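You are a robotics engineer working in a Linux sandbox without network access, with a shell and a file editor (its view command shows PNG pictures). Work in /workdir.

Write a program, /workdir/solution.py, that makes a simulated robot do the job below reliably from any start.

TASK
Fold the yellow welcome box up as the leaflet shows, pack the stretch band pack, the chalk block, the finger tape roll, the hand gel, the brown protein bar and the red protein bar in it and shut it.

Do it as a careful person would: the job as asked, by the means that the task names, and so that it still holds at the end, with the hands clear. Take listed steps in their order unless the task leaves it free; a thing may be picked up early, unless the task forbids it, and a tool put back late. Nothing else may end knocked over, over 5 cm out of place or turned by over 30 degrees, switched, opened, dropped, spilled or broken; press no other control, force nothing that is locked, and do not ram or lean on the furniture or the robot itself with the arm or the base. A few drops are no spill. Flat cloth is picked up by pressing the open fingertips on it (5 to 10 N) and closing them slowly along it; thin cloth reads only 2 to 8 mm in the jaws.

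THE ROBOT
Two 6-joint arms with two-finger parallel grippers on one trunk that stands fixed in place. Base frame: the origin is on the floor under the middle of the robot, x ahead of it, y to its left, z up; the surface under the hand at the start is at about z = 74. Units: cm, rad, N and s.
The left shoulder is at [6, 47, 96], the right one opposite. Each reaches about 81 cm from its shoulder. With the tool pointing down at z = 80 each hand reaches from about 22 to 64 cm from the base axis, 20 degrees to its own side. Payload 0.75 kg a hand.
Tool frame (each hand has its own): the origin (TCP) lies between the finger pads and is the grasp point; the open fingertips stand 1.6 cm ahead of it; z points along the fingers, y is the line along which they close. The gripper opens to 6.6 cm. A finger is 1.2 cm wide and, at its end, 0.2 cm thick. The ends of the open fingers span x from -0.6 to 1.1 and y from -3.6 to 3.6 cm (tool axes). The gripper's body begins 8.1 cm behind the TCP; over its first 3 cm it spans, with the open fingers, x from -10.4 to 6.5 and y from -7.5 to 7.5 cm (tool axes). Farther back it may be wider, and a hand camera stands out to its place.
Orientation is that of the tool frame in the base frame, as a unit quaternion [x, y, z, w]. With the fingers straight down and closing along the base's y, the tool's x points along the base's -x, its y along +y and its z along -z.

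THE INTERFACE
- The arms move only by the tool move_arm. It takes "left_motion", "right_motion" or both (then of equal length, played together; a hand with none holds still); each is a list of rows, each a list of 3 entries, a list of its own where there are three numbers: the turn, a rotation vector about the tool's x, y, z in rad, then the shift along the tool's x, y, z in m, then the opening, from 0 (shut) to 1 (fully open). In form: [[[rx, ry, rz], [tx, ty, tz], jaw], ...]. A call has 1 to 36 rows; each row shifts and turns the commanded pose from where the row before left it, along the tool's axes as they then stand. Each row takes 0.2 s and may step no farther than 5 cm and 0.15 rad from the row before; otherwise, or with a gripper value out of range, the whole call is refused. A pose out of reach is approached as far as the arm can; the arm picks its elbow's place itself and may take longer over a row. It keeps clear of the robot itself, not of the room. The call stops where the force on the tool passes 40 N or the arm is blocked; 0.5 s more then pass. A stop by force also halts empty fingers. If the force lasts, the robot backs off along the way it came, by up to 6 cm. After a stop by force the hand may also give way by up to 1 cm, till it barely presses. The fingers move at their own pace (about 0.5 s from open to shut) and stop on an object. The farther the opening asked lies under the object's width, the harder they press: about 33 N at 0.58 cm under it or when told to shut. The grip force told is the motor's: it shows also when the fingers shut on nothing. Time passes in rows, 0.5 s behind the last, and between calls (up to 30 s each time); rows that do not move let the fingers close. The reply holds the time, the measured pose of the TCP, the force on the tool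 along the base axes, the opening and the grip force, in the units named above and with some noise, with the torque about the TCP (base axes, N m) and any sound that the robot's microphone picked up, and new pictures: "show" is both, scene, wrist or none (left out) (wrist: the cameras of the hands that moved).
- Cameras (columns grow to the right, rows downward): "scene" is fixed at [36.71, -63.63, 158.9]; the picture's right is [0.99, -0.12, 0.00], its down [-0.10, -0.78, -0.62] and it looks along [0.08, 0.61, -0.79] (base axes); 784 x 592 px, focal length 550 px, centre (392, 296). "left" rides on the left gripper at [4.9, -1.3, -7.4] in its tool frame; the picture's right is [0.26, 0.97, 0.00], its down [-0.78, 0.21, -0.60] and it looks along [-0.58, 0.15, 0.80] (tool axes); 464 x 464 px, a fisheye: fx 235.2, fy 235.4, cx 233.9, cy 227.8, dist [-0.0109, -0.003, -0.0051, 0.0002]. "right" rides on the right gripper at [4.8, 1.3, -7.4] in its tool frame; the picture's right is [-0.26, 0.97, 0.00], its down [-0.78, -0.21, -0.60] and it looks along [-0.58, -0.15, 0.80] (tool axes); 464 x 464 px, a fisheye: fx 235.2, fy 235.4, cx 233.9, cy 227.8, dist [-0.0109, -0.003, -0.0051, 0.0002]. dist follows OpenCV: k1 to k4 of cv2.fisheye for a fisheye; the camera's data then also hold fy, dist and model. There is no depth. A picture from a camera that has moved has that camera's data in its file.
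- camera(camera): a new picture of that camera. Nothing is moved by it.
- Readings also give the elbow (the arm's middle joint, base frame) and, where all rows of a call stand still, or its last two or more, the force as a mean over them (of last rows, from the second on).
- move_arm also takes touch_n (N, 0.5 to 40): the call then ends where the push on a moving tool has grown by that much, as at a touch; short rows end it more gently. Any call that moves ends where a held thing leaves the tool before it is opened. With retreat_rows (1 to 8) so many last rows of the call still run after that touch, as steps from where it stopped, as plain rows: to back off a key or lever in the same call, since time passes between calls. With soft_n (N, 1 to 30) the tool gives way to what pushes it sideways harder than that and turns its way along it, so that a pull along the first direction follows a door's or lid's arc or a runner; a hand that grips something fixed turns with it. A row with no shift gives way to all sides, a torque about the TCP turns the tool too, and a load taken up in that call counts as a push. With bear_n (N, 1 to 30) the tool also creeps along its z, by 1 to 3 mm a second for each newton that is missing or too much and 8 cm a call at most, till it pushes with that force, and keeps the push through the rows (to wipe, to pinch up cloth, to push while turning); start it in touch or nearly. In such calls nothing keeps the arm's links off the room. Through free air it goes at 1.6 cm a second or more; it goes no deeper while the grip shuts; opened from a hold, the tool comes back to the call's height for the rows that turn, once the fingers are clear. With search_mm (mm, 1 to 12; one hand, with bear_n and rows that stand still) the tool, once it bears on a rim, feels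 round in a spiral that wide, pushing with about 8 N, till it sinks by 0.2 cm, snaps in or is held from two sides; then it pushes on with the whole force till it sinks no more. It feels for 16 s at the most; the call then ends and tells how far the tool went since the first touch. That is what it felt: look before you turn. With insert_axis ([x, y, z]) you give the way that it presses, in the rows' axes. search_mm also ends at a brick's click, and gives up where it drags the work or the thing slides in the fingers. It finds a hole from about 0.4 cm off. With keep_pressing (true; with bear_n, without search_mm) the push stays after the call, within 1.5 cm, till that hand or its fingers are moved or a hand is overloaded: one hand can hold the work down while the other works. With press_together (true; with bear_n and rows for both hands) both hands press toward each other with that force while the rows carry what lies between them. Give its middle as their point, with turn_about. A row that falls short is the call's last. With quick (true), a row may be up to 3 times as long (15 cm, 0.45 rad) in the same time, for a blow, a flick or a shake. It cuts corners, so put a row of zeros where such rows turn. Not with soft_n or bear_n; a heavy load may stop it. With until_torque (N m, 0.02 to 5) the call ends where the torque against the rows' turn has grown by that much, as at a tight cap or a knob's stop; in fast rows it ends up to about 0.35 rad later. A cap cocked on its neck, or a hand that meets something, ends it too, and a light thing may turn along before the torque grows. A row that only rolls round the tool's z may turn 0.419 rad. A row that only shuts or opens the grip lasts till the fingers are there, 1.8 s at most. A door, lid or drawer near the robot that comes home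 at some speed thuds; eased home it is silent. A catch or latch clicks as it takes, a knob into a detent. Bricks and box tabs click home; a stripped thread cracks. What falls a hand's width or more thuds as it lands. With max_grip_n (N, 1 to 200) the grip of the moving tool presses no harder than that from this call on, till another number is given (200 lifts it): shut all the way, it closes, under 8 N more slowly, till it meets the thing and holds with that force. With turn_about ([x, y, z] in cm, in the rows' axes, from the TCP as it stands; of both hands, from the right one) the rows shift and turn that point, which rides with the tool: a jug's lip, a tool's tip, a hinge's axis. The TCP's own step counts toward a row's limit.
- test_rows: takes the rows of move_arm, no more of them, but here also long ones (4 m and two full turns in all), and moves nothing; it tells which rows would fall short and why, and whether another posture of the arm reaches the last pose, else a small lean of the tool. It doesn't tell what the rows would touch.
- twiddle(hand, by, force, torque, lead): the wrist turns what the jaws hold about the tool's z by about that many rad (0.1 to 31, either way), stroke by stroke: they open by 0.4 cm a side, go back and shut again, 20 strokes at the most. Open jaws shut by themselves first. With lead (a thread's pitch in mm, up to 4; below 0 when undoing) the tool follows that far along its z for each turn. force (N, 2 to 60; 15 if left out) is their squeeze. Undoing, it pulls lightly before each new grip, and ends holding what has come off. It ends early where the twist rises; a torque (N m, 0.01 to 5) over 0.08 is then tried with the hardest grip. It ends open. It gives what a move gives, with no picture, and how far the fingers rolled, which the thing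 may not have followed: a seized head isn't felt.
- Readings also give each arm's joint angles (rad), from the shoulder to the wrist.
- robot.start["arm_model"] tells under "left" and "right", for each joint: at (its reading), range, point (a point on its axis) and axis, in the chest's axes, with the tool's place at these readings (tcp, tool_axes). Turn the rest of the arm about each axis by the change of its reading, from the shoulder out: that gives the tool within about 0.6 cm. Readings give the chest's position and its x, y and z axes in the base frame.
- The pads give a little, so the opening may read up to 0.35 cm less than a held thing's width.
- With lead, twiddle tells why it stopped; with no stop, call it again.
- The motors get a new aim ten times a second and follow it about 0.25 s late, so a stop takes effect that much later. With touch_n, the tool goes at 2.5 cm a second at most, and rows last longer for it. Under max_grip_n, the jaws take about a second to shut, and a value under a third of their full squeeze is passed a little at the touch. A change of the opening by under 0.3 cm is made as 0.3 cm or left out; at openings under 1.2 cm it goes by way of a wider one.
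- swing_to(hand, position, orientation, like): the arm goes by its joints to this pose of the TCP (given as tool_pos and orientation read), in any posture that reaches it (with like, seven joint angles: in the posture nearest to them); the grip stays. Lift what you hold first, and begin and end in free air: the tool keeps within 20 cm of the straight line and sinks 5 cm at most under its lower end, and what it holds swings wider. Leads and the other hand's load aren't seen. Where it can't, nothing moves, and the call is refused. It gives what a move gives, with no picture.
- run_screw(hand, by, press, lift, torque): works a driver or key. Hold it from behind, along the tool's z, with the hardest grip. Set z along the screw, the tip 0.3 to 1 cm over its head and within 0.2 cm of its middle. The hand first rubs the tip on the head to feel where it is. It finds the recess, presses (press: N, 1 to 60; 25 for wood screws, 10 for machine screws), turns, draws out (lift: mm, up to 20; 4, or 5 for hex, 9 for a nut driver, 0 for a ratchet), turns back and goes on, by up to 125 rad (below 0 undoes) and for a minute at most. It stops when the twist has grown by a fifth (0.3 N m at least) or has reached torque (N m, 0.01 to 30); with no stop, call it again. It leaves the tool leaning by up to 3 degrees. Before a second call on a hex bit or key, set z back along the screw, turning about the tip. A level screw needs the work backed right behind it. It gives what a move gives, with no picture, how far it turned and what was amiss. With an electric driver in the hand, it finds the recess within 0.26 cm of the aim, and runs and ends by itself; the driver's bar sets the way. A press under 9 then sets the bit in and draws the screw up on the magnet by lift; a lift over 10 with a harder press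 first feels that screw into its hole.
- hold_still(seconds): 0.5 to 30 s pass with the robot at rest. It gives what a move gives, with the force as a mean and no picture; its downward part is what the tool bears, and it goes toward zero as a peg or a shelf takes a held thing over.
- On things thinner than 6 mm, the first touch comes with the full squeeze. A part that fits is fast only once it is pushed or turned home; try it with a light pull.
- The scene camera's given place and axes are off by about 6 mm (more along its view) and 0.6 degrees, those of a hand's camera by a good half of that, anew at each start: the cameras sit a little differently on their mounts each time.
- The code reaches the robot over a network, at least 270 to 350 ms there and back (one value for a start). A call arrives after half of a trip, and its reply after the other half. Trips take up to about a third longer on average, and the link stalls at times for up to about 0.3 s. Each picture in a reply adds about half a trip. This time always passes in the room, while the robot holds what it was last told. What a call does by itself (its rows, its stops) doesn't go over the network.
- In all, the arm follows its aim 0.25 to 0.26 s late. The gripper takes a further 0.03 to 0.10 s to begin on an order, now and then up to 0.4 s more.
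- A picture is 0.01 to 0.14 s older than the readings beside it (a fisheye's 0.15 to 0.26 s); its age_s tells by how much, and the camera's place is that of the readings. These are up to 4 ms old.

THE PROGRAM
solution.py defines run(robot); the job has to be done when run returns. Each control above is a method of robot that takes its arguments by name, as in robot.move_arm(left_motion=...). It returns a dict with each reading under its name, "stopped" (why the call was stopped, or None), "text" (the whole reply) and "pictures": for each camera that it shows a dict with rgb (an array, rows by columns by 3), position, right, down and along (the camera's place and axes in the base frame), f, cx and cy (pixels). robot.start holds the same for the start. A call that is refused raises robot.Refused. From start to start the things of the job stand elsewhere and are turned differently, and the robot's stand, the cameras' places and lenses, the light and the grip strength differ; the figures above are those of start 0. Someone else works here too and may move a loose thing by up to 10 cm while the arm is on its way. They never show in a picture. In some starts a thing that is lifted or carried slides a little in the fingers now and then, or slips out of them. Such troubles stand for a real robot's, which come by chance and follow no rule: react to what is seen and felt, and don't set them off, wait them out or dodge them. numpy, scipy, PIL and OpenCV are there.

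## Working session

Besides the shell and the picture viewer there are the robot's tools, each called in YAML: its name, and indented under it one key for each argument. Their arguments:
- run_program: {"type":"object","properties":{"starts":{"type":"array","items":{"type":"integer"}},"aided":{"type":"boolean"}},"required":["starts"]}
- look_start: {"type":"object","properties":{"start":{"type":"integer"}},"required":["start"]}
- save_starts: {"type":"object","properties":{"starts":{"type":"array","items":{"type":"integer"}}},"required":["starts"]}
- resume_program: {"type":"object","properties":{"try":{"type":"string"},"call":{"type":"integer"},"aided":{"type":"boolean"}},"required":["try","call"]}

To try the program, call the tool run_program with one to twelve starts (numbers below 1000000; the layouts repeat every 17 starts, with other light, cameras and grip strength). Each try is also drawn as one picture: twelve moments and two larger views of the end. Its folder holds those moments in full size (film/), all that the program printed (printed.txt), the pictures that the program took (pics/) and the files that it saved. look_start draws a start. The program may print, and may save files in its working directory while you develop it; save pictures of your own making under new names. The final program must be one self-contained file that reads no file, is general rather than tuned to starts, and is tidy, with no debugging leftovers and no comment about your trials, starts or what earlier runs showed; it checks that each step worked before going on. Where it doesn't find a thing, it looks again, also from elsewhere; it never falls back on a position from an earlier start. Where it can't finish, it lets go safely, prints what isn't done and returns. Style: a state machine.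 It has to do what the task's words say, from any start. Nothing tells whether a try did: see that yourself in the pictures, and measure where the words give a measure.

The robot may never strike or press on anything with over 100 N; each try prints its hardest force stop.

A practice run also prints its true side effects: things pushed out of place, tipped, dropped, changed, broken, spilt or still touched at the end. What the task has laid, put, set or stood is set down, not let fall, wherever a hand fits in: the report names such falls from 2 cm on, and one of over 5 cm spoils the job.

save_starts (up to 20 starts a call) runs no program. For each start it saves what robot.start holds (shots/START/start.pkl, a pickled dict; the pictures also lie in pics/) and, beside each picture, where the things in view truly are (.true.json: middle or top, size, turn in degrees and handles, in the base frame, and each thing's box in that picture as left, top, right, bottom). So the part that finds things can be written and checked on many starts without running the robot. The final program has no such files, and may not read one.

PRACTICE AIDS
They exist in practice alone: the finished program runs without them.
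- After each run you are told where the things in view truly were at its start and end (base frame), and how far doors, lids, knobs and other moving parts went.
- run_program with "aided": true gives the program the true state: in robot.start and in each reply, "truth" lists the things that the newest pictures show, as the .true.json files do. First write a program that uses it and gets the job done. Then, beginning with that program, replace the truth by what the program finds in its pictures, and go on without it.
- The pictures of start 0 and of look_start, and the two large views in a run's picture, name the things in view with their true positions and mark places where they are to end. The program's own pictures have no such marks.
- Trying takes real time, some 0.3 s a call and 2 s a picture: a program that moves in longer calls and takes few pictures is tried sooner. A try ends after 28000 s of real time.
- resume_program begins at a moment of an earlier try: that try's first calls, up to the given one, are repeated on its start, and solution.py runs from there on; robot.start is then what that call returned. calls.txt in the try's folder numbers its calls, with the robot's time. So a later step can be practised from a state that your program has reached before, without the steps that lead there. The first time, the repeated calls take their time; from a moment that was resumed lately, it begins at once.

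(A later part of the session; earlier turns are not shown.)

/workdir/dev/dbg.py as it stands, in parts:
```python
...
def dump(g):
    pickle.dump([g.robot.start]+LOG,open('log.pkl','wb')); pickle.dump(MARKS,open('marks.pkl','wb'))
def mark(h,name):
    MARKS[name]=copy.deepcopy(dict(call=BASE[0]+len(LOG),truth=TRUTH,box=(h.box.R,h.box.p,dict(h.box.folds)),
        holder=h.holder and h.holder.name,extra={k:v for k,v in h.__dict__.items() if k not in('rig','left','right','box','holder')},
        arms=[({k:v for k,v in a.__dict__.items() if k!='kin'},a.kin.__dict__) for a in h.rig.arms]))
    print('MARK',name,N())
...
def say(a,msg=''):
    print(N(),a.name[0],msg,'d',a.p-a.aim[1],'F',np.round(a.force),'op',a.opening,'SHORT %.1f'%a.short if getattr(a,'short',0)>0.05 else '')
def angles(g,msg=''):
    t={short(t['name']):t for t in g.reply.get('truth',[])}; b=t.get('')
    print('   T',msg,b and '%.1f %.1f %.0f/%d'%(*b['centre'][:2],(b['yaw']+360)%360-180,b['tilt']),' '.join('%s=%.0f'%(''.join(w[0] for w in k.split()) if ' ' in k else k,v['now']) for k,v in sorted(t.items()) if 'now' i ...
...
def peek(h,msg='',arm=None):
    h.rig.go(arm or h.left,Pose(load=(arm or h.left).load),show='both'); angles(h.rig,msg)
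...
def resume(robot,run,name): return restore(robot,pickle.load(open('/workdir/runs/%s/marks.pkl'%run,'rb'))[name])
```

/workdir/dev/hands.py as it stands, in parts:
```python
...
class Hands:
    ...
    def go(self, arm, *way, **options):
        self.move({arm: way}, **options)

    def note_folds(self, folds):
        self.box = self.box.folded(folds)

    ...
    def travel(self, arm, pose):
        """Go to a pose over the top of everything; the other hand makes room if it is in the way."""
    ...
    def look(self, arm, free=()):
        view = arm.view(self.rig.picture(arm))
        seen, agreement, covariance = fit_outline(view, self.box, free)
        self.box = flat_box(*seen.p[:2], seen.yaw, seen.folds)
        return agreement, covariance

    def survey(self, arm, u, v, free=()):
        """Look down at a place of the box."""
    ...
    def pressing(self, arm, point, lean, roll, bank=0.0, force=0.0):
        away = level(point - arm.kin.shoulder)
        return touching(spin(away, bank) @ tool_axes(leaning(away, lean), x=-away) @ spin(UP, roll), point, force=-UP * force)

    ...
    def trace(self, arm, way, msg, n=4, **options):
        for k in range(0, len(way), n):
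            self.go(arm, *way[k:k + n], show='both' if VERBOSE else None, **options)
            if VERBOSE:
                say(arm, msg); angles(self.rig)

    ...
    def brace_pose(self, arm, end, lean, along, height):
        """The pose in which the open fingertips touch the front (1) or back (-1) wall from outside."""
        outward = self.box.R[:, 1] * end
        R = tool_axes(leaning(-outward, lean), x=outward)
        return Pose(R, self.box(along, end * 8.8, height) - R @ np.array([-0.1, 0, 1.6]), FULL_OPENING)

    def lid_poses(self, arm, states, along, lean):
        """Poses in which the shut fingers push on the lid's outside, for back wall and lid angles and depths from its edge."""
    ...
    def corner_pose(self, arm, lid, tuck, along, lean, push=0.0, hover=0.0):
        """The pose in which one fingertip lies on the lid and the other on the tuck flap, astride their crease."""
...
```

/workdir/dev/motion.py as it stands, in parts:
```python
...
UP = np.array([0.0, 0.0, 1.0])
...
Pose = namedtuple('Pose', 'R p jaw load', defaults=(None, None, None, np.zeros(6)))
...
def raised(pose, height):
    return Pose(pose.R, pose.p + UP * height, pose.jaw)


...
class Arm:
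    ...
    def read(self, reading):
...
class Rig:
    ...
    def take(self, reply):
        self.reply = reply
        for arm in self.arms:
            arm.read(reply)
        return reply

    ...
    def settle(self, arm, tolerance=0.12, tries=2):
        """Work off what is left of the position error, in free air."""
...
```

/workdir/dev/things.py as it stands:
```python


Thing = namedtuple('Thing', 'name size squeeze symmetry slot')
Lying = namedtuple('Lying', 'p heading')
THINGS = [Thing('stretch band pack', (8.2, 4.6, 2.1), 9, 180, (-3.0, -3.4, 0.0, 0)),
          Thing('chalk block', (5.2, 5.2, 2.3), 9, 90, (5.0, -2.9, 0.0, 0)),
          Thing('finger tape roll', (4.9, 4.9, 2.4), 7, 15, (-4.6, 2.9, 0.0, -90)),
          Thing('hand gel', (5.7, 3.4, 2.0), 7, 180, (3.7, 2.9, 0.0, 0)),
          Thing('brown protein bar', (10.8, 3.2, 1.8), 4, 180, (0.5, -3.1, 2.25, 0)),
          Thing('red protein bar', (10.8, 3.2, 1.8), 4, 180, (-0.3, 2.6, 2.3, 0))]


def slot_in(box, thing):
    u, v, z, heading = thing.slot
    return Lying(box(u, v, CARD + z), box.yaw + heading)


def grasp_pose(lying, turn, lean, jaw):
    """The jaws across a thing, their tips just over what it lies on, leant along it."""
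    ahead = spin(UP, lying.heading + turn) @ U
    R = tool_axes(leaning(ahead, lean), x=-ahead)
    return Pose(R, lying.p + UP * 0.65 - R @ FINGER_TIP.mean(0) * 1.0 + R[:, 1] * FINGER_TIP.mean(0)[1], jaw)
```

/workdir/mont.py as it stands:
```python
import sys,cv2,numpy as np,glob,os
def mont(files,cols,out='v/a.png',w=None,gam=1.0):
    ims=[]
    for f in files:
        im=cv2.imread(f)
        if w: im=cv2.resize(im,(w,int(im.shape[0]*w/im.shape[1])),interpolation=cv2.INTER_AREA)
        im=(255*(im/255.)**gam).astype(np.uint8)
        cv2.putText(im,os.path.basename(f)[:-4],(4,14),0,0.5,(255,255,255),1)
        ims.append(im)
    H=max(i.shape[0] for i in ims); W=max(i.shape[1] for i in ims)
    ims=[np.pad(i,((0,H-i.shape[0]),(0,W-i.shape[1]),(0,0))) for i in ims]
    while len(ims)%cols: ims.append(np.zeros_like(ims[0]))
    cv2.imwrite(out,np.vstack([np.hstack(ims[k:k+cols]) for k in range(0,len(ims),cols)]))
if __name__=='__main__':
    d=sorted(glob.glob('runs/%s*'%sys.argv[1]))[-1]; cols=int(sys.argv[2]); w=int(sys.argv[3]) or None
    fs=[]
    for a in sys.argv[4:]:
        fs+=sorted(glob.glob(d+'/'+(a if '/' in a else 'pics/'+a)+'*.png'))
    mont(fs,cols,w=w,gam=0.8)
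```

resume_program:
  try: "054_start0"
  call: 306
  aided: true

```text
start 0: the program ran to its end; ended at 966 s after 90 calls; force stops 0; side effects: none; picture: runs/056_start0/film.png
truly, at the start (base frame, cm): yellow welcome box middle [43.5, -4.7, 74.1], turned 175.0 degrees; stretch band pack middle [49.8, 33.3, 75.0], turned 0.0 degrees; yellow welcome box inside top [43.4, -4.9, 74.3], turned 175.0 degrees; chalk block middle [46.4, 23.7, 75.1], turned -64.0 degrees; finger tape roll middle [63.5, 34.5, 75.2], turned -74.0 degrees; hand gel middle [57.1, 26.1, 75.0], turned -20.0 degrees; brown protein bar middle [32.9, 22.7, 74.9], turned -3.0 degrees; red protein bar middle [36.6, 33.2, 74.9], turned -24.0 degrees; yellow welcome box right side middle [30.1, -3.5, 74.1], turned to 0.0 degrees (shut 90.0, open 0.0); yellow welcome box right front ear middle [31.2, 7.7, 74.1], turned to -0.0 degrees (shut 90.0, open 0.0); yellow welcome box right back ear middle [29.1, -14.7, 74.1], turned to 0.0 degrees (shut 90.0, open 0.0); yellow welcome box front wall middle [44.6, 6.6, 74.1], turned to -0.0 degrees (shut 90.0, open 0.0); yellow welcome box wall top middle [44.8, 9.7, 74.1], turned to -0.0 degrees (shut 90.0, open 0.0); small yellow plate middle [56.5, 40.5, 78.6], turned 0.0 degrees; medium green plate middle [56.5, 44.9, 79.6], turned 0.0 degrees; yellow welcome box inner wall middle [45.1, 12.7, 74.1], turned to -0.0 degrees (shut 90.0, open 0.0)
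truly, at the end (base frame, cm): yellow welcome box middle [41.6, 3.9, 74.1], turned -179.0 degrees; stretch band pack middle [38.7, 0.8, 75.3], turned 2.0 degrees; chalk block middle [46.5, 1.2, 75.4], turned -91.0 degrees; finger tape roll middle [36.9, 6.6, 75.5], turned -119.0 degrees; hand gel middle [45.9, 6.8, 75.3], turned 0.0 degrees; brown protein bar middle [41.9, 0.9, 77.4], turned 0.0 degrees; red protein bar middle [41.3, 6.7, 77.5], turned 1.0 degrees; yellow welcome box lid flap middle [42.0, -21.3, 89.8], turned to 68.1 degrees (shut 90.0, open 0.0); yellow welcome box right lid wing middle [31.8, -14.7, 84.5], turned to 91.7 degrees (shut 90.0, open 0.0); yellow welcome box lid middle [41.9, -15.6, 82.6], turned to 0.1 degrees (shut 90.0, open 0.0); yellow welcome box wall top middle [41.4, 12.2, 79.6], turned to 91.5 degrees (shut 90.0, open 0.0); star collar middle [45.5, 46.0, 74.9], turned -56.0 degrees; dumbbell bar middle [36.5, 52.0, 76.1], turned 89.0 degrees; yellow welcome box front wall middle [41.4, 12.5, 76.9], turned to 89.5 degrees (shut 90.0, open 0.0); yellow welcome box left lid wing middle [52.0, -14.3, 84.5], turned to 92.5 degrees (shut 90.0, open 0.0); yellow welcome box inner wall middle [41.4, 11.8, 76.9], turned to 87.7 degrees (shut 90.0, open 0.0)
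truly, parts that move: yellow welcome box right side turns from 90 (shut) to 0 (open) degrees: 0 at the start, 0 to 89.4 on the way, 89.4 at the end; yellow welcome box right front ear turns from 90 (shut) to 0 (open) degrees: -0 at the start, -0 to 89.6 on the way, 89.6 at the end; yellow welcome box right back ear turns from 90 (shut) to 0 (open) degrees: 0 at the start, 0 to 89.4 on the way, 89.4 at the end; yellow welcome box front wall turns from 90 (shut) to 0 (open) degrees: -0 at the start, -0 to 89.5 on the way, 89.5 at the end; yellow welcome box wall top turns from 90 (shut) to 0 (open) degrees: -0 at the start, -0 to 91.6 on the way, 91.5 at the end; yellow welcome box inner wall turns from 90 (shut) to 0 (open) degrees: -0 at the start, -0 to 87.7 on the way, 87.7 at the end; yellow welcome box back wall turns from 90 (shut) to 0 (open) degrees: -0.1 at the start, -0.1 to 90.5 on the way, 38 at the end; yellow welcome box lid turns from 90 (shut) to 0 (open) degrees: 0.1 at the start, -1.1 to 15 on the way, 0.1 at the end
] 2.0 0
#321 l open d [ 0.05  0.22 -0.08] F [ 1. -1.  0.] op 5.23 
    [-2.78 -3.08  1.3 ] 2.0 0
#322 chalk block [90, 0, 15] 0.1
#328 l down d [-0.07  0.07  0.11] F [-6.  4.  4.] op 6.6 
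#329 l grip 9.0 d [0.05 0.05 0.07] F [-5.  3.  2.] op 5.14 
   V [41.61  4.1 ] 0.1 q 0.72 {} sd [0.23 0.17] [1.5]   T  41.6 3.9 1/0 back=38 fbe=89 fs=89 front=90 inner=88 nbe=89 rim=92 tuck=68
#335 l put d [-0.15 -0.14  0.07] F [-9. 10.  4.] op 5.14 
    [ 4.89 -2.91  1.5 ] -90.0 0
#336 l open d [-0.03 -0.19  0.07] F [-6.  7.  2.] op 5.84 
    [ 4.89 -2.91  1.4 ] -91.0 0
#337 finger tape roll [30, 0, 10] 0.1
#343 l down d [0.   0.21 0.02] F [-11.   1.   2.] op 6.6 
#344 l grip 8.4 d [0.2  0.17 0.09] F [-8.  2.  2.] op 4.87 
   V [41.41  3.94] 0.5 q 0.88 {} sd [0.05 0.04] [0.2]   T  41.6 3.9 1/0 fs=89 front=90 inner=88 nbe=89 nfe=90 ns=89 rim=92 tuck=68
#349 l put d [ 0.01 -0.03  0.17] F [-5.  6.  4.] op 4.87 
    [-4.48  2.8   1.5 ] -119.0 0
#350 l open d [ 0.03 -0.07 -0.03] F [-5.  6.  3.] op 5.57 
    [-4.48  2.7   1.5 ] -119.0 0
#351 hand gel [0, 0, 10] -0.11
#357 l down d [-0.12 -0.08  0.14] F [-7.  3.  2.] op 5.16 
#358 l grip 7.9 d [ 0.1  -0.12  0.13] F [-4.  2.  2.] op 3.35 
   V [41.48  3.99] -0.3 q 0.72 {} sd [0.15 0.08] [0.6]   T  41.6 3.9 1/0 fbe=89 fs=89 front=90 inner=88 nfe=90 ns=89 rim=92 tuck=68
#364 l put d [-0.2  -0.14  0.19] F [-7.  7.  3.] op 3.35 
    [4.4  2.84 1.3 ] 0.0 0
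#365 l open d [-0.17 -0.07  0.05] F [-6.  7.  2.] op 4.06 
    [4.4  2.84 1.3 ] 0.0 0
#366 brown protein bar [0, 0, 10] 1.86
#371 l down d [0.03 0.07 0.04] F [-3.  3.  2.] op 5.0 
#372 l grip 4.5 d [ 0.23  0.01 -0.07] F [-2.  2.  2.] op 3.07 
   V [41.66  4.11] -0.1 q 0.91 {} sd [0.19 0.16] [1.2]   T  41.6 3.9 1/0 back=38 fbe=89 fs=89 front=90 inner=88 nbe=89 ns=89 rim=92
#378 l put d [ 0.01 -0.4   0.4 ] F [-0. -1.  2.] op 3.07 
    [ 0.35 -3.41  3.9 ] 0.0 1
#379 l open d [-0.06 -0.24  0.16] F [-4.  5.  2.] op 3.77 
    [ 0.25 -3.21  3.4 ] 0.0 2
#380 red protein bar [0, 0, 10] 1.41
#385 l down d [-0.17 -0.14 -0.06] F [-3.  2.  3.] op 4.98 
#386 l grip 6.1 d [-0.04 -0.18 -0.04] F [-3.  1.  2.] op 3.06 
   V [41.55  4.08] 0.4 q 0.67 {} sd [0.2  0.09] [0.6]   T  41.6 3.9 1/0 fs=89 front=90 inner=88 nbe=89 nfe=90 ns=89 rim=92 tuck=68
#392 l put d [-0.15 -0.04  0.09] F [-6.  6.  2.] op 3.06 
    [-0.33  2.63  3.6 ] 1.0 0
#393 l open d [-0.04 -0.07  0.12] F [-5.  5.  2.] op 3.76 
    [-0.23  2.63  3.5 ] 1.0 3
   T  41.6 3.9 1/0 fw=92 front=90 nfe=90 nw=92 rim=92 tuck=68
MARK packed #396
```

```bash
cd /workdir && ls runs/056_start0/pics | grep png | tr '\n' ' '; python3 mont.py 056 4 400 31 32 33 34 35 36 37 39
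```

```text
373_left.png 373_scene.png 374_left.png 376_left.png 383_left.png 387_left.png 389_left.png 391_left.png 399_left.png 403_left.png 405_left.png 407_left.png 414_left.png 417_left.png 419_left.png 421_left.png 429_left.png 433_left.png 435_left.png 437_left.png 443_left.png 447_left.png 449_left.png 452_left.png 458_left.png 462_left.png 464_left.png 466_left.png 466_scene.png 
```

View /workdir/v/a.png

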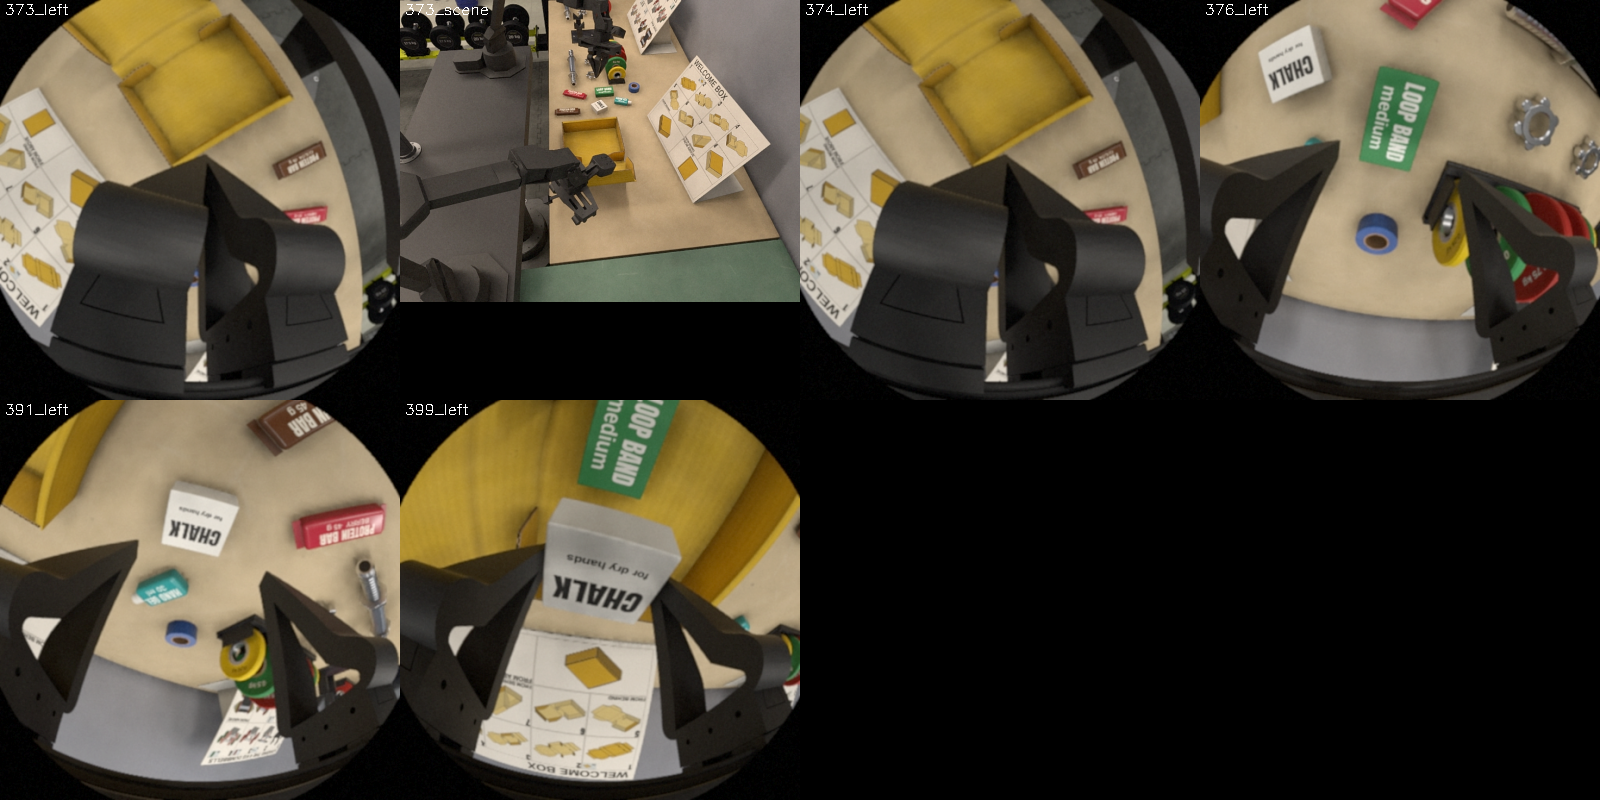

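```bash
cd /workdir && sed -n '/^def run(robot)/,$p' runs/053_start0/solution.py; grep -n "" runs/056_start0/calls.txt | tail -3; python3 mont.py 056 3 464 464_left 466_left 466_scene
```

```text
def run(robot):
    h=resume(robot,'052_start0','lid started'); g=h.rig; L,R=g.arms
    try:
        h.lift(L); h.note_folds({'back':18,'lid':0})
        h.travel(L,raised(h.brace_pose(L,1,48,0,3.2),6)); h.look(L); h.note_folds({'back':18,'lid':0})
        p=h.brace_pose(L,1,48,0,3.2); h.go(L,p._replace(p=p.p+h.box.R[:,1]*0.8),p._replace(p=p.p+h.box.R[:,1]*0.1),step=1.5)
        states=[(8,0,1.5),(18,2,2),(30,10,2.5),(45,18,3),(60,25,4),(75,32,5),(86,40,6),(90,48,7),(90,55,8),(90,61,8)]
        way=h.lid_poses(R,states,0,46)
        h.travel(R,Pose(way[0].R,way[0].p-h.box.R[:,1]*5,0.0))
        h.trace(R,way,'push',n=3,step=1.5)
        h.note_folds({'back':90,'lid':61}); mark(h,'over')
        v=h.box.R[:,1]
        c=h.corner_pose(L,62,68,0,0,hover=0.8); c=c._replace(load=np.zeros(6))
        h.go(L,Pose(p=p.p+v*5+UP*3),Pose(c.R,c.p+UP*3+v*9,c.jaw),Pose(c.R,c.p+UP*3+v*2,c.jaw),show='both'); angles(g)
        mark(h,'near')
        h.go(L,c,h.corner_pose(L,65,72,0,0,push=0.5,hover=0.3),step=1,show='both'); say(L,'taken'); angles(g)
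        b=h.brace_pose(R,-1,45,0,1.5)
        h.go(R,Pose(p=R.aim[1]-v*6+UP*2),Pose(b.R,b.p-v*5+UP*5,b.jaw),Pose(b.R,b.p-v*2,b.jaw),show='both'); angles(g)
        h.go(R,b,step=0.7,show='both'); say(R,'braced'); angles(g); mark(h,'braced')
        for lid,t,f in ((66,90,2.5),(67,112,5)):
            h.go(L,h.corner_pose(L,lid,t,0,0,push=f),step=0.6,show='both'); say(L,'tuck'); say(R); angles(g)
        g.settle(L); say(L,'settled')
        for lid,t,f in ((73,112,5),(79,112,5),(81,80,0),(86,45,0),(90,20,0)):
            h.go(L,h.corner_pose(L,lid,t,0,0,push=f),step=0.6,show='both'); say(L,'down'); angles(g)
        h.go(L,Pose(load=np.r_[-UP*10,0,0,0]),rest=2,show='both'); say(L,'pressed'); angles(g)
        h.go(L,Pose(p=L.aim[1]+UP*8),step=1); h.go(R,Pose(p=R.aim[1]+UP*6-v*6))
        g.take(robot.hold_still(seconds=20)); peek(h,'end')
    finally: dump(g)
394:394 961.0 s move_arm
395:395 964.5 s move_arm
396:396 965.6 s move_arm
```

View /workdir/v/a.png

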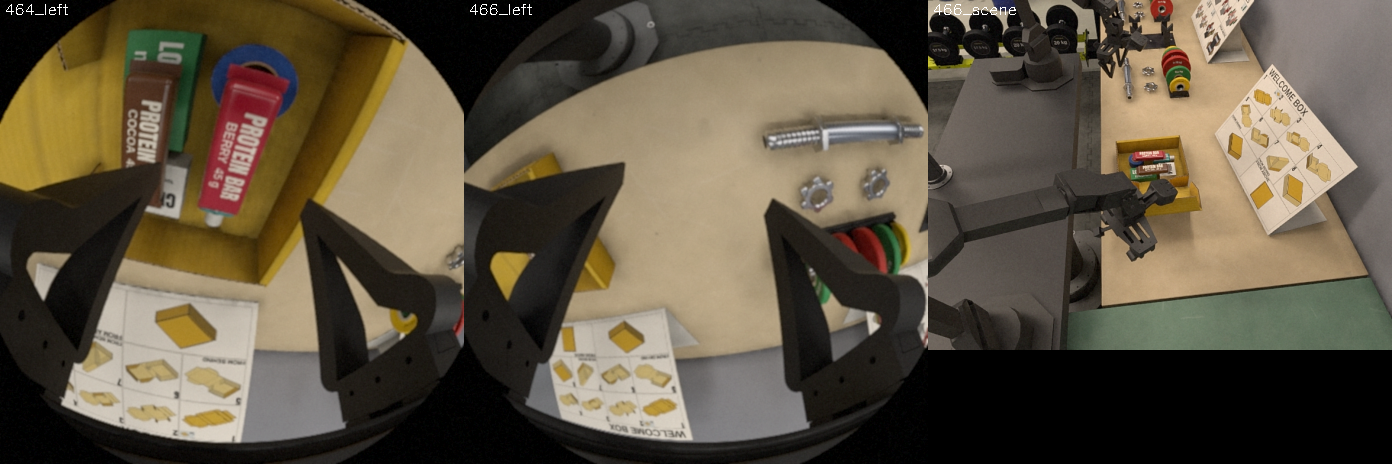

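```bash
cd /workdir && cp dev/e9.py dev/e10.py && cat > dev/e9.py <<'E'
def run(robot):
    h=resume(robot,'056_start0','packed'); g=h.rig; L,R=g.arms
    try:
        h.survey(L,0,4); 
        h.travel(L,raised(h.brace_pose(L,1,48,0,3.2),6)._replace(p=h.brace_pose(L,1,48,0,3.2).p+UP*6+h.box.R[:,1]*2)); h.look(L); h.note_folds({'back':38,'lid':0})
        p=h.brace_pose(L,1,48,0,3.2); h.go(L,p._replace(p=p.p+h.box.R[:,1]*1.0),p._replace(p=p.p+h.box.R[:,1]*0.1),step=1.5)
        states=[(28,0,2.5),(45,8,3.5),(60,18,5),(75,28,6),(86,38,7),(90,48,7),(90,55,8),(90,61,8)]
        way=h.lid_poses(R,states,0,46)
        b=Pose(way[0].R,way[0].p-h.box.R[:,1]*6,0.0)
        h.go(R,Pose(b.R,b.p+UP*8-h.box.R[:,1]*2,0.0),b)
        h.trace(R,way,'push',n=2,step=1.5)
        h.note_folds({'back':90,'lid':61}); mark(h,'over')
        v=h.box.R[:,1]
        c=h.corner_pose(L,62,68,0,0,hover=0.8); c=c._replace(load=np.zeros(6))
        h.go(L,Pose(p=p.p+v*5+UP*3),Pose(c.R,c.p+UP*3+v*9,c.jaw),Pose(c.R,c.p+UP*3+v*2,c.jaw),show='both'); angles(g)
        mark(h,'near')
        h.go(L,c,h.corner_pose(L,65,72,0,0,push=0.5,hover=0.3),step=1,show='both'); say(L,'taken'); angles(g)
        b=h.brace_pose(R,-1,45,0,1.5)
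        h.go(R,Pose(p=R.aim[1]-v*6+UP*2),Pose(b.R,b.p-v*5+UP*5,b.jaw),Pose(b.R,b.p-v*2,b.jaw),show='both'); angles(g)
        h.go(R,b,step=0.7,show='both'); say(R,'braced'); angles(g); mark(h,'braced')
        for lid,t,f in ((66,90,2.5),(67,112,5)):
            h.go(L,h.corner_pose(L,lid,t,0,0,push=f),step=0.6,show='both'); say(L,'tuck'); say(R); angles(g)
        g.settle(L); say(L,'settled')
        for lid,t,f in ((73,112,5),(79,112,5),(81,80,0),(86,45,0),(90,20,0)):
            h.go(L,h.corner_pose(L,lid,t,0,0,push=f),step=0.6,show='both'); say(L,'down'); angles(g)
        h.go(L,Pose(load=np.r_[-UP*10,0,0,0]),rest=2,show='both'); say(L,'pressed'); angles(g)
        h.go(L,Pose(p=L.aim[1]+UP*8),step=1); h.go(R,Pose(p=R.aim[1]+UP*6-v*6))
        g.take(robot.hold_still(seconds=20)); peek(h,'end')
    finally: dump(g)
E
./mk.sh motion.py box.py sight.py plan.py things.py hands.py dbg.py e9.py
```

```text
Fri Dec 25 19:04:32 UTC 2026
```

resume_program:
  try: "056_start0"
  call: 396
  aided: true

```text
start 0: the program ran to its end; ended at 1049 s after 28 calls; force stops 0; side effects: none; picture: runs/057_start0/film.png
truly, at the start (base frame, cm): yellow welcome box middle [43.5, -4.7, 74.1], turned 175.0 degrees; stretch band pack middle [49.8, 33.3, 75.0], turned 0.0 degrees; yellow welcome box inside top [43.4, -4.9, 74.3], turned 175.0 degrees; chalk block middle [46.4, 23.7, 75.1], turned -64.0 degrees; finger tape roll middle [63.5, 34.5, 75.2], turned -74.0 degrees; hand gel middle [57.1, 26.1, 75.0], turned -20.0 degrees; brown protein bar middle [32.9, 22.7, 74.9], turned -3.0 degrees; red protein bar middle [36.6, 33.2, 74.9], turned -24.0 degrees; yellow welcome box right side middle [30.1, -3.5, 74.1], turned to 0.0 degrees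 (shut 90.0, open 0.0); yellow welcome box right front ear middle [31.2, 7.7, 74.1], turned to -0.0 degrees (shut 90.0, open 0.0); yellow welcome box right back ear middle [29.1, -14.7, 74.1], turned to 0.0 degrees (shut 90.0, open 0.0); yellow welcome box front wall middle [44.6, 6.6, 74.1], turned to -0.0 degrees (shut 90.0, open 0.0); yellow welcome box wall top middle [44.8, 9.7, 74.1], turned to -0.0 degrees (shut 90.0, open 0.0); small yellow plate middle [56.5, 40.5, 78.6], turned 0.0 degrees; medium green plate middle [56.5, 44.9, 79.6], turned 0.0 degrees; yellow welcome box inner wall middle [45.1, 12.7, 74.1], turned to -0.0 degrees (shut 90.0, open 0.0)
truly, at the end (base frame, cm): yellow welcome box middle [41.0, 5.3, 74.1], turned -179.0 degrees; yellow welcome box wall top middle [40.8, 13.6, 79.6], turned to 91.5 degrees (shut 90.0, open 0.0); yellow welcome box back wall middle [41.2, -3.5, 76.9], turned to 87.4 degrees (shut 90.0, open 0.0); yellow welcome box lid flap middle [40.8, 12.8, 78.6], turned to 90.5 degrees (shut 90.0, open 0.0); yellow welcome box lid middle [41.0, 4.5, 80.3], turned to 88.3 degrees (shut 90.0, open 0.0); yellow welcome box inner wall middle [40.8, 13.2, 76.9], turned to 87.8 degrees (shut 90.0, open 0.0); yellow welcome box front wall middle [40.8, 13.9, 76.9], turned to 89.5 degrees (shut 90.0, open 0.0); yellow welcome box right back ear middle [33.4, -3.3, 76.9], turned to 89.4 degrees (shut 90.0, open 0.0); yellow welcome box right lid wing middle [30.8, 4.8, 78.1], turned to 90.7 degrees (shut 90.0, open 0.0); yellow welcome box left side middle [51.7, 5.5, 76.9], turned to 89.4 degrees (shut 90.0, open 0.0); yellow welcome box right side middle [30.3, 5.0, 76.9], turned to 89.4 degrees (shut 90.0, open 0.0); small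 yellow plate middle [56.5, 40.5, 78.6], turned 0.0 degrees; box leaflet middle [78.5, -2.2, 87.3], turned -81.0 degrees; star collar middle [45.5, 46.0, 74.9], turned -56.0 degrees; medium green plate middle [56.5, 44.9, 79.6], turned 0.0 degrees; large red plate middle [56.5, 49.3, 80.3], turned 0.0 degrees
truly, parts that move: yellow welcome box right side turns from 90 (shut) to 0 (open) degrees: 0 at the start, 0 to 89.4 on the way, 89.4 at the end; yellow welcome box right front ear turns from 90 (shut) to 0 (open) degrees: -0 at the start, -0 to 89.6 on the way, 89.6 at the end; yellow welcome box right back ear turns from 90 (shut) to 0 (open) degrees: 0 at the start, 0 to 90 on the way, 89.4 at the end; yellow welcome box front wall turns from 90 (shut) to 0 (open) degrees: -0 at the start, -0 to 89.5 on the way, 89.5 at the end; yellow welcome box wall top turns from 90 (shut) to 0 (open) degrees: -0 at the start, -0 to 91.6 on the way, 91.5 at the end; yellow welcome box inner wall turns from 90 (shut) to 0 (open) degrees: -0 at the start, -0 to 87.8 on the way, 87.8 at the end; yellow welcome box lid flap turns from 90 (shut) to 0 (open) degrees: 68.1 at the start, 68 to 114.1 on the way, 90.5 at the end; yellow welcome box right lid wing turns from 90 (shut) to 0 (open) degrees: 91.7 at the start, 90.7 to 91.7 on the way, 90.7 at the end
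] [0.4]   T  41.6 3.9 1/0 fbe=89 fs=89 front=90 inner=88 ns=89 nw=92 rim=92 tuck=68
#403 r push d [0.01 0.08 0.41] F [ 0. -1. -4.] op 0.0 
   T  41.6 3.9 1/0 fs=89 fw=92 front=90 inner=88 lid=1 ns=89 nw=92 rim=92 tuck=68
#404 r push d [-0.04 -0.02  0.23] F [-5. -6.  1.] op 0.0 
   T  41.6 3.9 1/0 back=90 fbe=90 fs=89 fw=92 front=90 lid=6 nbe=90 ns=89 nw=92 rim=92 tuck=68
#405 r push d [ 0.28 -0.45  0.23] F [-4. -7.  2.] op 0.0 
   T  41.6 4.1 1/0 back=90 fbe=90 fs=89 fw=92 front=90 lid=43 nbe=90 ns=89 nw=92 rim=92 tuck=68
#406 r push d [ 0.17 -0.03  0.4 ] F [-2. -4.  3.] op 0.0 
   T  41.6 4.1 1/0 back=90 fbe=90 fs=89 fw=92 front=90 lid=57 nbe=90 ns=89 nw=92 rim=92 tuck=68
MARK over #406
   T  None back=90 fs=89 lid=57 ns=89 nw=92 tuck=68
MARK near #407
#408 l taken d [ 0.06  0.27 -0.07] F [ 1. -0.  4.] op 4.46 
   T  None back=90 fs=89 lid=64 ns=89 nw=92 tuck=74
   T  41.6 4.0 1/0 back=90 fs=89 lid=64 ns=89 nw=92 tuck=74
#410 r braced d [0.09 0.03 0.28] F [-5. -4.  3.] op 6.6 
   T  41.6 4.0 1/0 back=90 fs=89 lid=64 ns=89 nw=92 tuck=74
MARK braced #410
#411 l tuck d [-0.03  0.24 -0.1 ] F [ 8. -5. -1.] op 3.91 
#411 r  d [0.12 0.04 0.18] F [-5. -6.  3.] op 6.6 
   T  41.6 4.1 1/0 back=89 fs=89 front=90 lid=69 ns=89 nw=92 rim=92 tuck=84
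#412 l tuck d [-0.17 -0.1   0.28] F [ 5. -1. -1.] op 3.17 
#412 r  d [0.17 0.   0.16] F [-4. -6.  3.] op 6.6 
   T  41.5 4.1 1/0 back=86 fs=89 front=90 inner=88 lid=73 nfe=90 ns=89 nw=92 rim=92 tuck=109
#414 l settled d [ 0.37  0.33 -0.12] F [ 4. -1.  0.] op 3.17 
#415 l down d [ 0.1  -0.41  0.22] F [2. 3. 4.] op 3.17 
   T  41.5 4.1 1/0 back=86 fs=89 front=90 inner=88 lid=76 nfe=90 ns=89 nw=91 rim=92 tuck=114
#416 l down d [ 0.05 -0.42  0.28] F [2. 2. 3.] op 3.18 
   T  41.5 4.0 1/0 back=87 fs=89 front=90 inner=88 lid=81 ns=89 nw=91 rim=92 tuck=114
#417 l down d [-0.18 -0.36  0.07] F [-1. -0. -3.] op 4.1 
   T  41.4 4.1 1/0 back=87 fs=89 front=90 inner=88 lid=83 nfe=90 ns=89 nw=91 rim=92 tuck=93
#418 l down d [-0.08 -0.65  0.71] F [-3.  1.  7.] op 4.82 
   T  41.4 4.5 1/0 back=87 fs=89 front=90 inner=88 lid=85 nfe=90 ns=89 nw=91 rim=92 tuck=92
#419 l down d [-0.06 -1.03  1.  ] F [-4.  1.  8.] op 5.03 
   T  41.4 4.6 1/0 back=87 fs=89 front=89 inner=88 lid=88 nfe=90 ns=89 nw=91 rim=92 tuck=91
#420 l pressed d [-0.06 -1.04  0.97] F [ 3. -4. 18.] op 5.03 
   T  41.4 4.6 1/0 back=87 fs=89 front=90 inner=88 lid=88 ns=89 rim=92 tuck=91
   T end 41.0 5.3 1/0 back=87 fs=89 front=90 inner=88 lid=88 nbe=89 ns=89 nw=91 rim=92 tuck=90
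```

```bash
cd /workdir && ls runs/057_start0/pics runs/057_start0/film | grep png | tr '\n' ' '; python3 - <<'E'
import cv2,glob,numpy as np
fs=sorted(glob.glob('runs/057_start0/pics/*scene.png'))[-12:]
ims=[]
for f in fs:
    im=cv2.imread(f)[150:400,240:520]; im=cv2.resize(im,None,fx=1.4,fy=1.4); im=(255*(im/255.)**0.75).astype(np.uint8); cv2.putText(im,f[-13:-10],(4,14),0,0.5,(255,255,255),1); ims.append(im)
cv2.imwrite('v/a.png',np.vstack([np.hstack(ims[k:k+4]) for k in range(0,12,4)]))
E
```

```text
00_801s.png 01_889s.png 02_966s.png 03_987s.png 04_992s.png 05_1000s.png 06_1004s.png 07_1008s.png 08_1014s.png 09_1018s.png 10_1021s.png 11_1049s.png 468_left.png 468_scene.png 470_left.png 472_left.png 475_right.png 475_scene.png 476_right.png 476_scene.png 477_right.png 477_scene.png 478_right.png 478_scene.png 479_left.png 479_scene.png 480_left.png 480_scene.png 481_right.png 481_scene.png 482_right.png 482_scene.png 483_left.png 483_scene.png 484_left.png 484_scene.png 487_left.png 487_scene.png 488_left.png 488_scene.png 489_left.png 489_scene.png 490_left.png 490_scene.png 491_left.png 491_scene.png 492_left.png 492_scene.png 496_left.png 496_scene.png 
```

View /workdir/v/a.png

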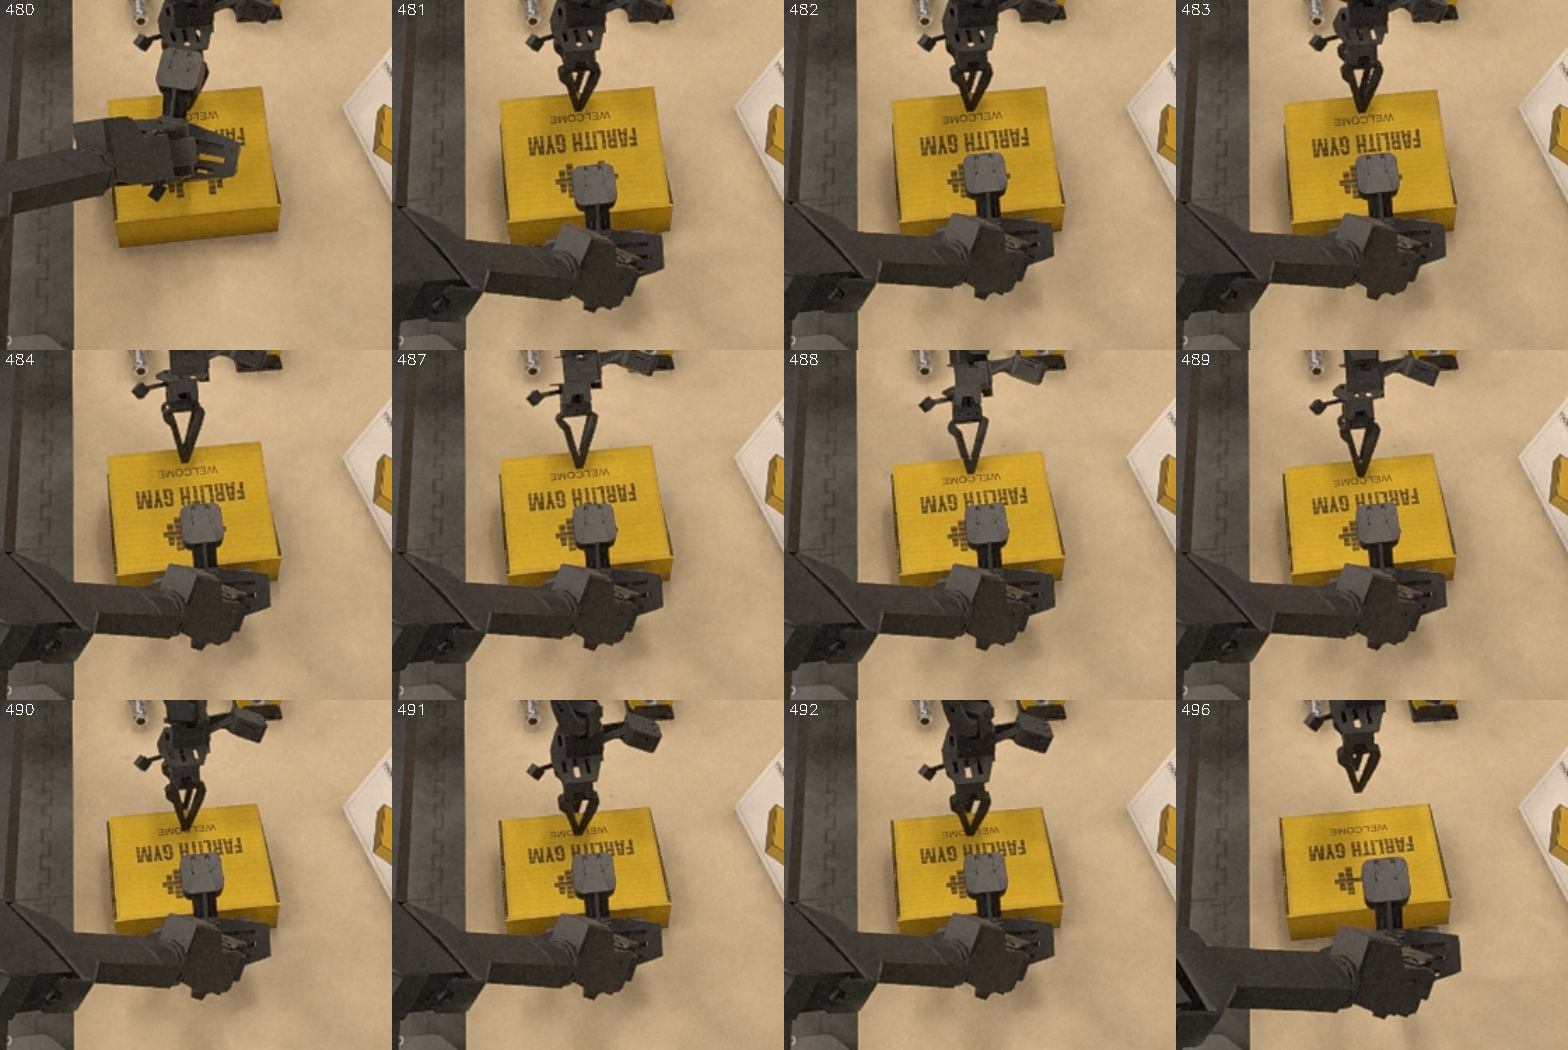

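View /workdir/runs/057_start0/film.png

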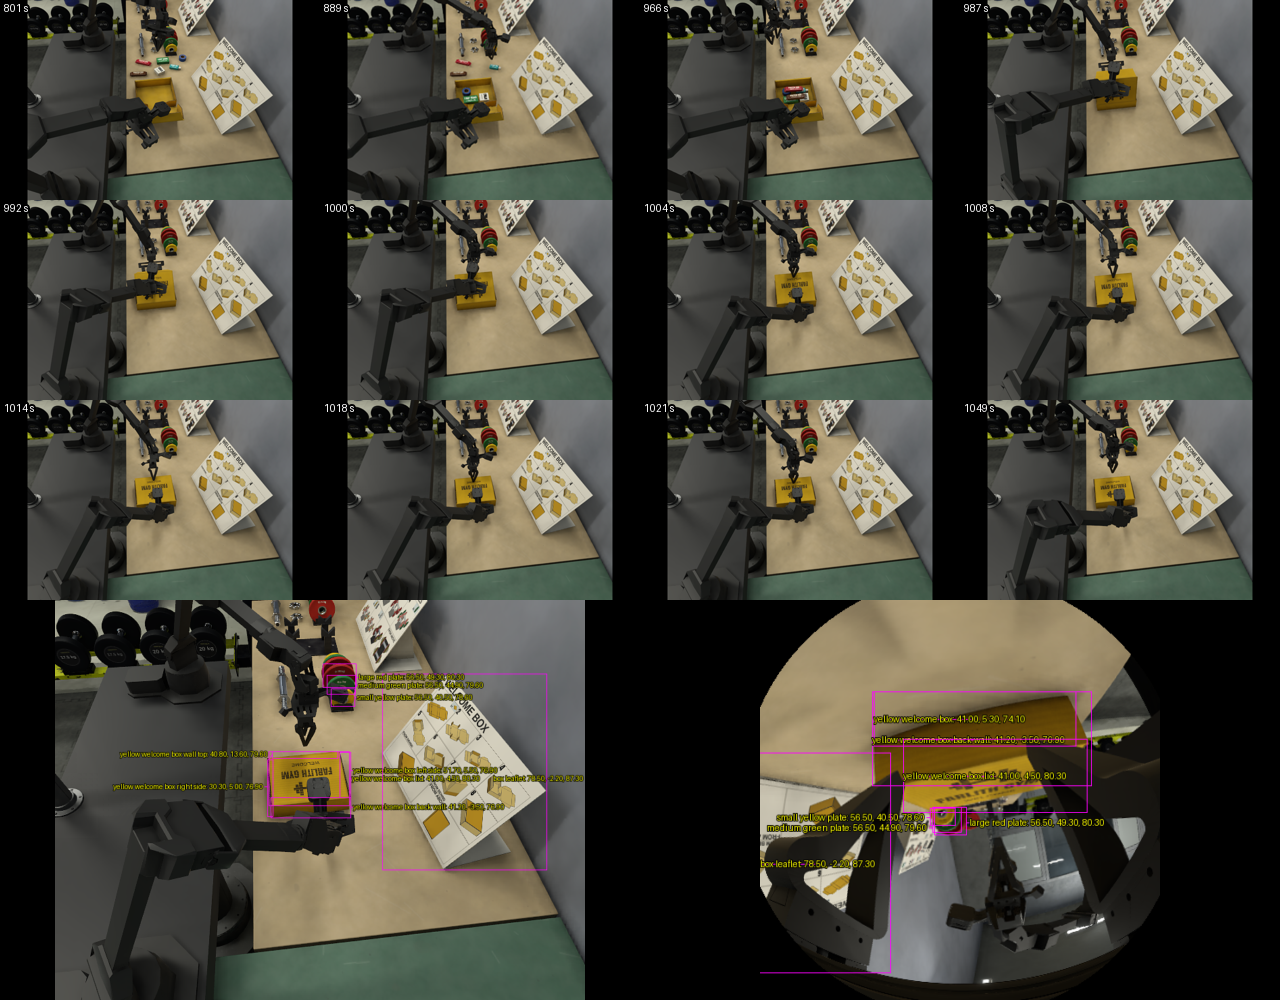

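```bash
cd /workdir && cp dev/e9.py dev/e11.py && python3 - <<'E'
s=open('/workdir/dev/e9.py').read()
i=s.index("        for lid,t,f in ((66,90,2.5)")
s='''def run(robot):
    h=resume(robot,'057_start0','braced'); g=h.rig; L,R=g.arms; v=h.box.R[:,1]
    try:
        h.go(L,*[h.corner_pose(L,lid,t,0,0,push=f) for lid,t,f in ((66,90,2.5),(67,112,5))],step=0.6); 
        h.go(L,*[h.corner_pose(L,lid,t,0,0,push=f) for lid,t,f in ((73,112,5),(79,112,5),(81,85,0))],step=0.6,show='both'); angles(g)
        last=Pose(*L.aim,L.jaw)
        h.go(L,Pose(p=last.p+v*2+UP*1),Pose(p=last.p+v*3+UP*5),step=1,show='both'); angles(g,'released')
        g.take(robot.hold_still(seconds=5)); peek(h,'5 s')
        h.note_folds({'back':88,'lid':84,'tuck':92})
        p=h.pressing(L,h.box(0,6.2,5.9),15,0)
        h.go(L,raised(p,4),raised(p,2.2)); h.go(L,p,h.pressing(L,h.box(0,6.2,5.8),15,0,force=6),step=0.6,rest=2,show='both'); say(L); angles(g,'pressed')
        h.go(L,raised(p,4),step=1,show='both'); angles(g,'up')
        h.go(L,p,h.pressing(L,h.box(0,6.2,5.8),15,0,force=12),step=0.6,rest=2,show='both'); say(L); angles(g,'pressed')
        g.take(robot.hold_still(seconds=20))
        h.go(L,raised(p,4),step=1,show='both'); angles(g,'up')
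        h.go(R,Pose(p=R.aim[1]-v*3),Pose(p=R.aim[1]+UP*6-v*6))
        g.take(robot.hold_still(seconds=30)); peek(h,'end'); mark(h,'shut')
        for k in range(3): g.take(robot.hold_still(seconds=30))
        peek(h,'end')
    finally: dump(g)
'''
open('/workdir/dev/e9.py','w').write(s)
E
./mk.sh motion.py box.py sight.py plan.py things.py hands.py dbg.py e9.py
```

```text
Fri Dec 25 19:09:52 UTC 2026
```

resume_program:
  try: "057_start0"
  call: 410
  aided: true

```text
start 0: the program ran to its end; ended at 1183 s after 18 calls; force stops 0; side effects: none; picture: runs/058_start0/film.png
truly, at the start (base frame, cm): yellow welcome box middle [43.5, -4.7, 74.1], turned 175.0 degrees; stretch band pack middle [49.8, 33.3, 75.0], turned 0.0 degrees; yellow welcome box inside top [43.4, -4.9, 74.3], turned 175.0 degrees; chalk block middle [46.4, 23.7, 75.1], turned -64.0 degrees; finger tape roll middle [63.5, 34.5, 75.2], turned -74.0 degrees; hand gel middle [57.1, 26.1, 75.0], turned -20.0 degrees; brown protein bar middle [32.9, 22.7, 74.9], turned -3.0 degrees; red protein bar middle [36.6, 33.2, 74.9], turned -24.0 degrees; yellow welcome box right side middle [30.1, -3.5, 74.1], turned to 0.0 degrees (shut 90.0, open 0.0); yellow welcome box right front ear middle [31.2, 7.7, 74.1], turned to -0.0 degrees (shut 90.0, open 0.0); yellow welcome box right back ear middle [29.1, -14.7, 74.1], turned to 0.0 degrees (shut 90.0, open 0.0); yellow welcome box front wall middle [44.6, 6.6, 74.1], turned to -0.0 degrees (shut 90.0, open 0.0); yellow welcome box wall top middle [44.8, 9.7, 74.1], turned to -0.0 degrees (shut 90.0, open 0.0); small yellow plate middle [56.5, 40.5, 78.6], turned 0.0 degrees; medium green plate middle [56.5, 44.9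, 79.6], turned 0.0 degrees; yellow welcome box inner wall middle [45.1, 12.7, 74.1], turned to -0.0 degrees (shut 90.0, open 0.0)
truly, at the end (base frame, cm): yellow welcome box middle [41.5, 4.2, 74.1], turned -179.0 degrees; yellow welcome box wall top middle [41.3, 12.6, 79.6], turned to 91.5 degrees (shut 90.0, open 0.0); yellow welcome box lid middle [41.5, 3.5, 79.3], turned to 94.5 degrees (shut 90.0, open 0.0); yellow welcome box back wall middle [41.7, -4.5, 76.9], turned to 87.8 degrees (shut 90.0, open 0.0); yellow welcome box inner wall middle [41.3, 12.2, 76.9], turned to 87.8 degrees (shut 90.0, open 0.0); yellow welcome box lid flap middle [41.3, 11.7, 76.7], turned to 85.3 degrees (shut 90.0, open 0.0); yellow welcome box front wall middle [41.3, 12.9, 76.9], turned to 89.5 degrees (shut 90.0, open 0.0); yellow welcome box left side middle [52.2, 4.5, 76.9], turned to 89.7 degrees (shut 90.0, open 0.0); yellow welcome box right lid wing middle [31.3, 3.5, 77.2], turned to 90.5 degrees (shut 90.0, open 0.0); yellow welcome box right side middle [30.8, 4.0, 76.9], turned to 89.7 degrees (shut 90.0, open 0.0); small yellow plate middle [56.5, 40.5, 78.6], turned 0.0 degrees; box leaflet middle [78.5, -2.2, 87.3], turned -81.0 degrees; star collar middle [45.5, 46.0, 74.9], turned -56.0 degrees; medium green plate middle [56.5, 44.9, 79.6], turned 0.0 degrees; large red plate middle [56.5, 49.3, 80.3], turned 0.0 degrees; dumbbell bar middle [36.5, 52.0, 76.1], turned 89.0 degrees
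truly, parts that move: yellow welcome box right side turns from 90 (shut) to 0 (open) degrees: 0 at the start, 0 to 89.7 on the way, 89.7 at the end; yellow welcome box right front ear turns from 90 (shut) to 0 (open) degrees: -0 at the start, -0 to 89.6 on the way, 89.6 at the end; yellow welcome box right back ear turns from 90 (shut) to 0 (open) degrees: 0 at the start, 0 to 90 on the way, 90 at the end; yellow welcome box front wall turns from 90 (shut) to 0 (open) degrees: -0 at the start, -0 to 89.5 on the way, 89.5 at the end; yellow welcome box wall top turns from 90 (shut) to 0 (open) degrees: -0 at the start, -0 to 91.5 on the way, 91.5 at the end; yellow welcome box inner wall turns from 90 (shut) to 0 (open) degrees: -0 at the start, -0 to 87.8 on the way, 87.8 at the end; yellow welcome box lid flap turns from 90 (shut) to 0 (open) degrees: 68.1 at the start, 68 to 93 on the way, 85.3 at the end; yellow welcome box right lid wing turns from 90 (shut) to 0 (open) degrees: 91.7 at the start, 90.5 to 91.7 on the way, 90.5 at the end
   T  41.5 4.0 1/0 back=87 fs=89 front=90 inner=88 lid=83 nfe=90 ns=89 nw=91 rim=92 tuck=93
   T released 41.5 4.1 1/0 back=87 fs=89 front=90 inner=88 lid=82 ns=89 nw=91 rim=92 tuck=93
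   T 5 s 41.5 4.2 1/0 back=87 fs=89 front=90 inner=88 lid=82 ns=89 nw=91 rim=92 tuck=93
#417 l  d [-0.26  0.46 -0.59] F [ 2. -1.  4.] op 0.0 
   T pressed 41.5 4.2 1/0 back=89 fs=90 front=90 inner=88 lid=93 ns=90 nw=91 rim=92 tuck=87
   T up 41.5 4.2 1/0 back=88 fs=90 front=90 inner=88 lid=94 ns=90 nw=91 rim=92 tuck=86
#419 l  d [-0.42  0.55 -0.65] F [ 2. -1. 10.] op 0.0 
   T pressed 41.5 4.2 1/0 back=88 fs=90 front=90 inner=88 lid=94 ns=90 nw=91 rim=92 tuck=85
   T up 41.5 4.2 1/0 back=88 fs=90 front=90 inner=88 lid=94 ns=90 nw=90 rim=92 tuck=85
   T end 41.5 4.2 1/0 back=88 fs=90 front=90 inner=88 lid=94 ns=90 nw=90 rim=92 tuck=85
MARK shut #424
   T end 41.5 4.2 1/0 back=88 fs=90 front=90 inner=88 lid=94 ns=90 nw=90 rim=92 tuck=85
```

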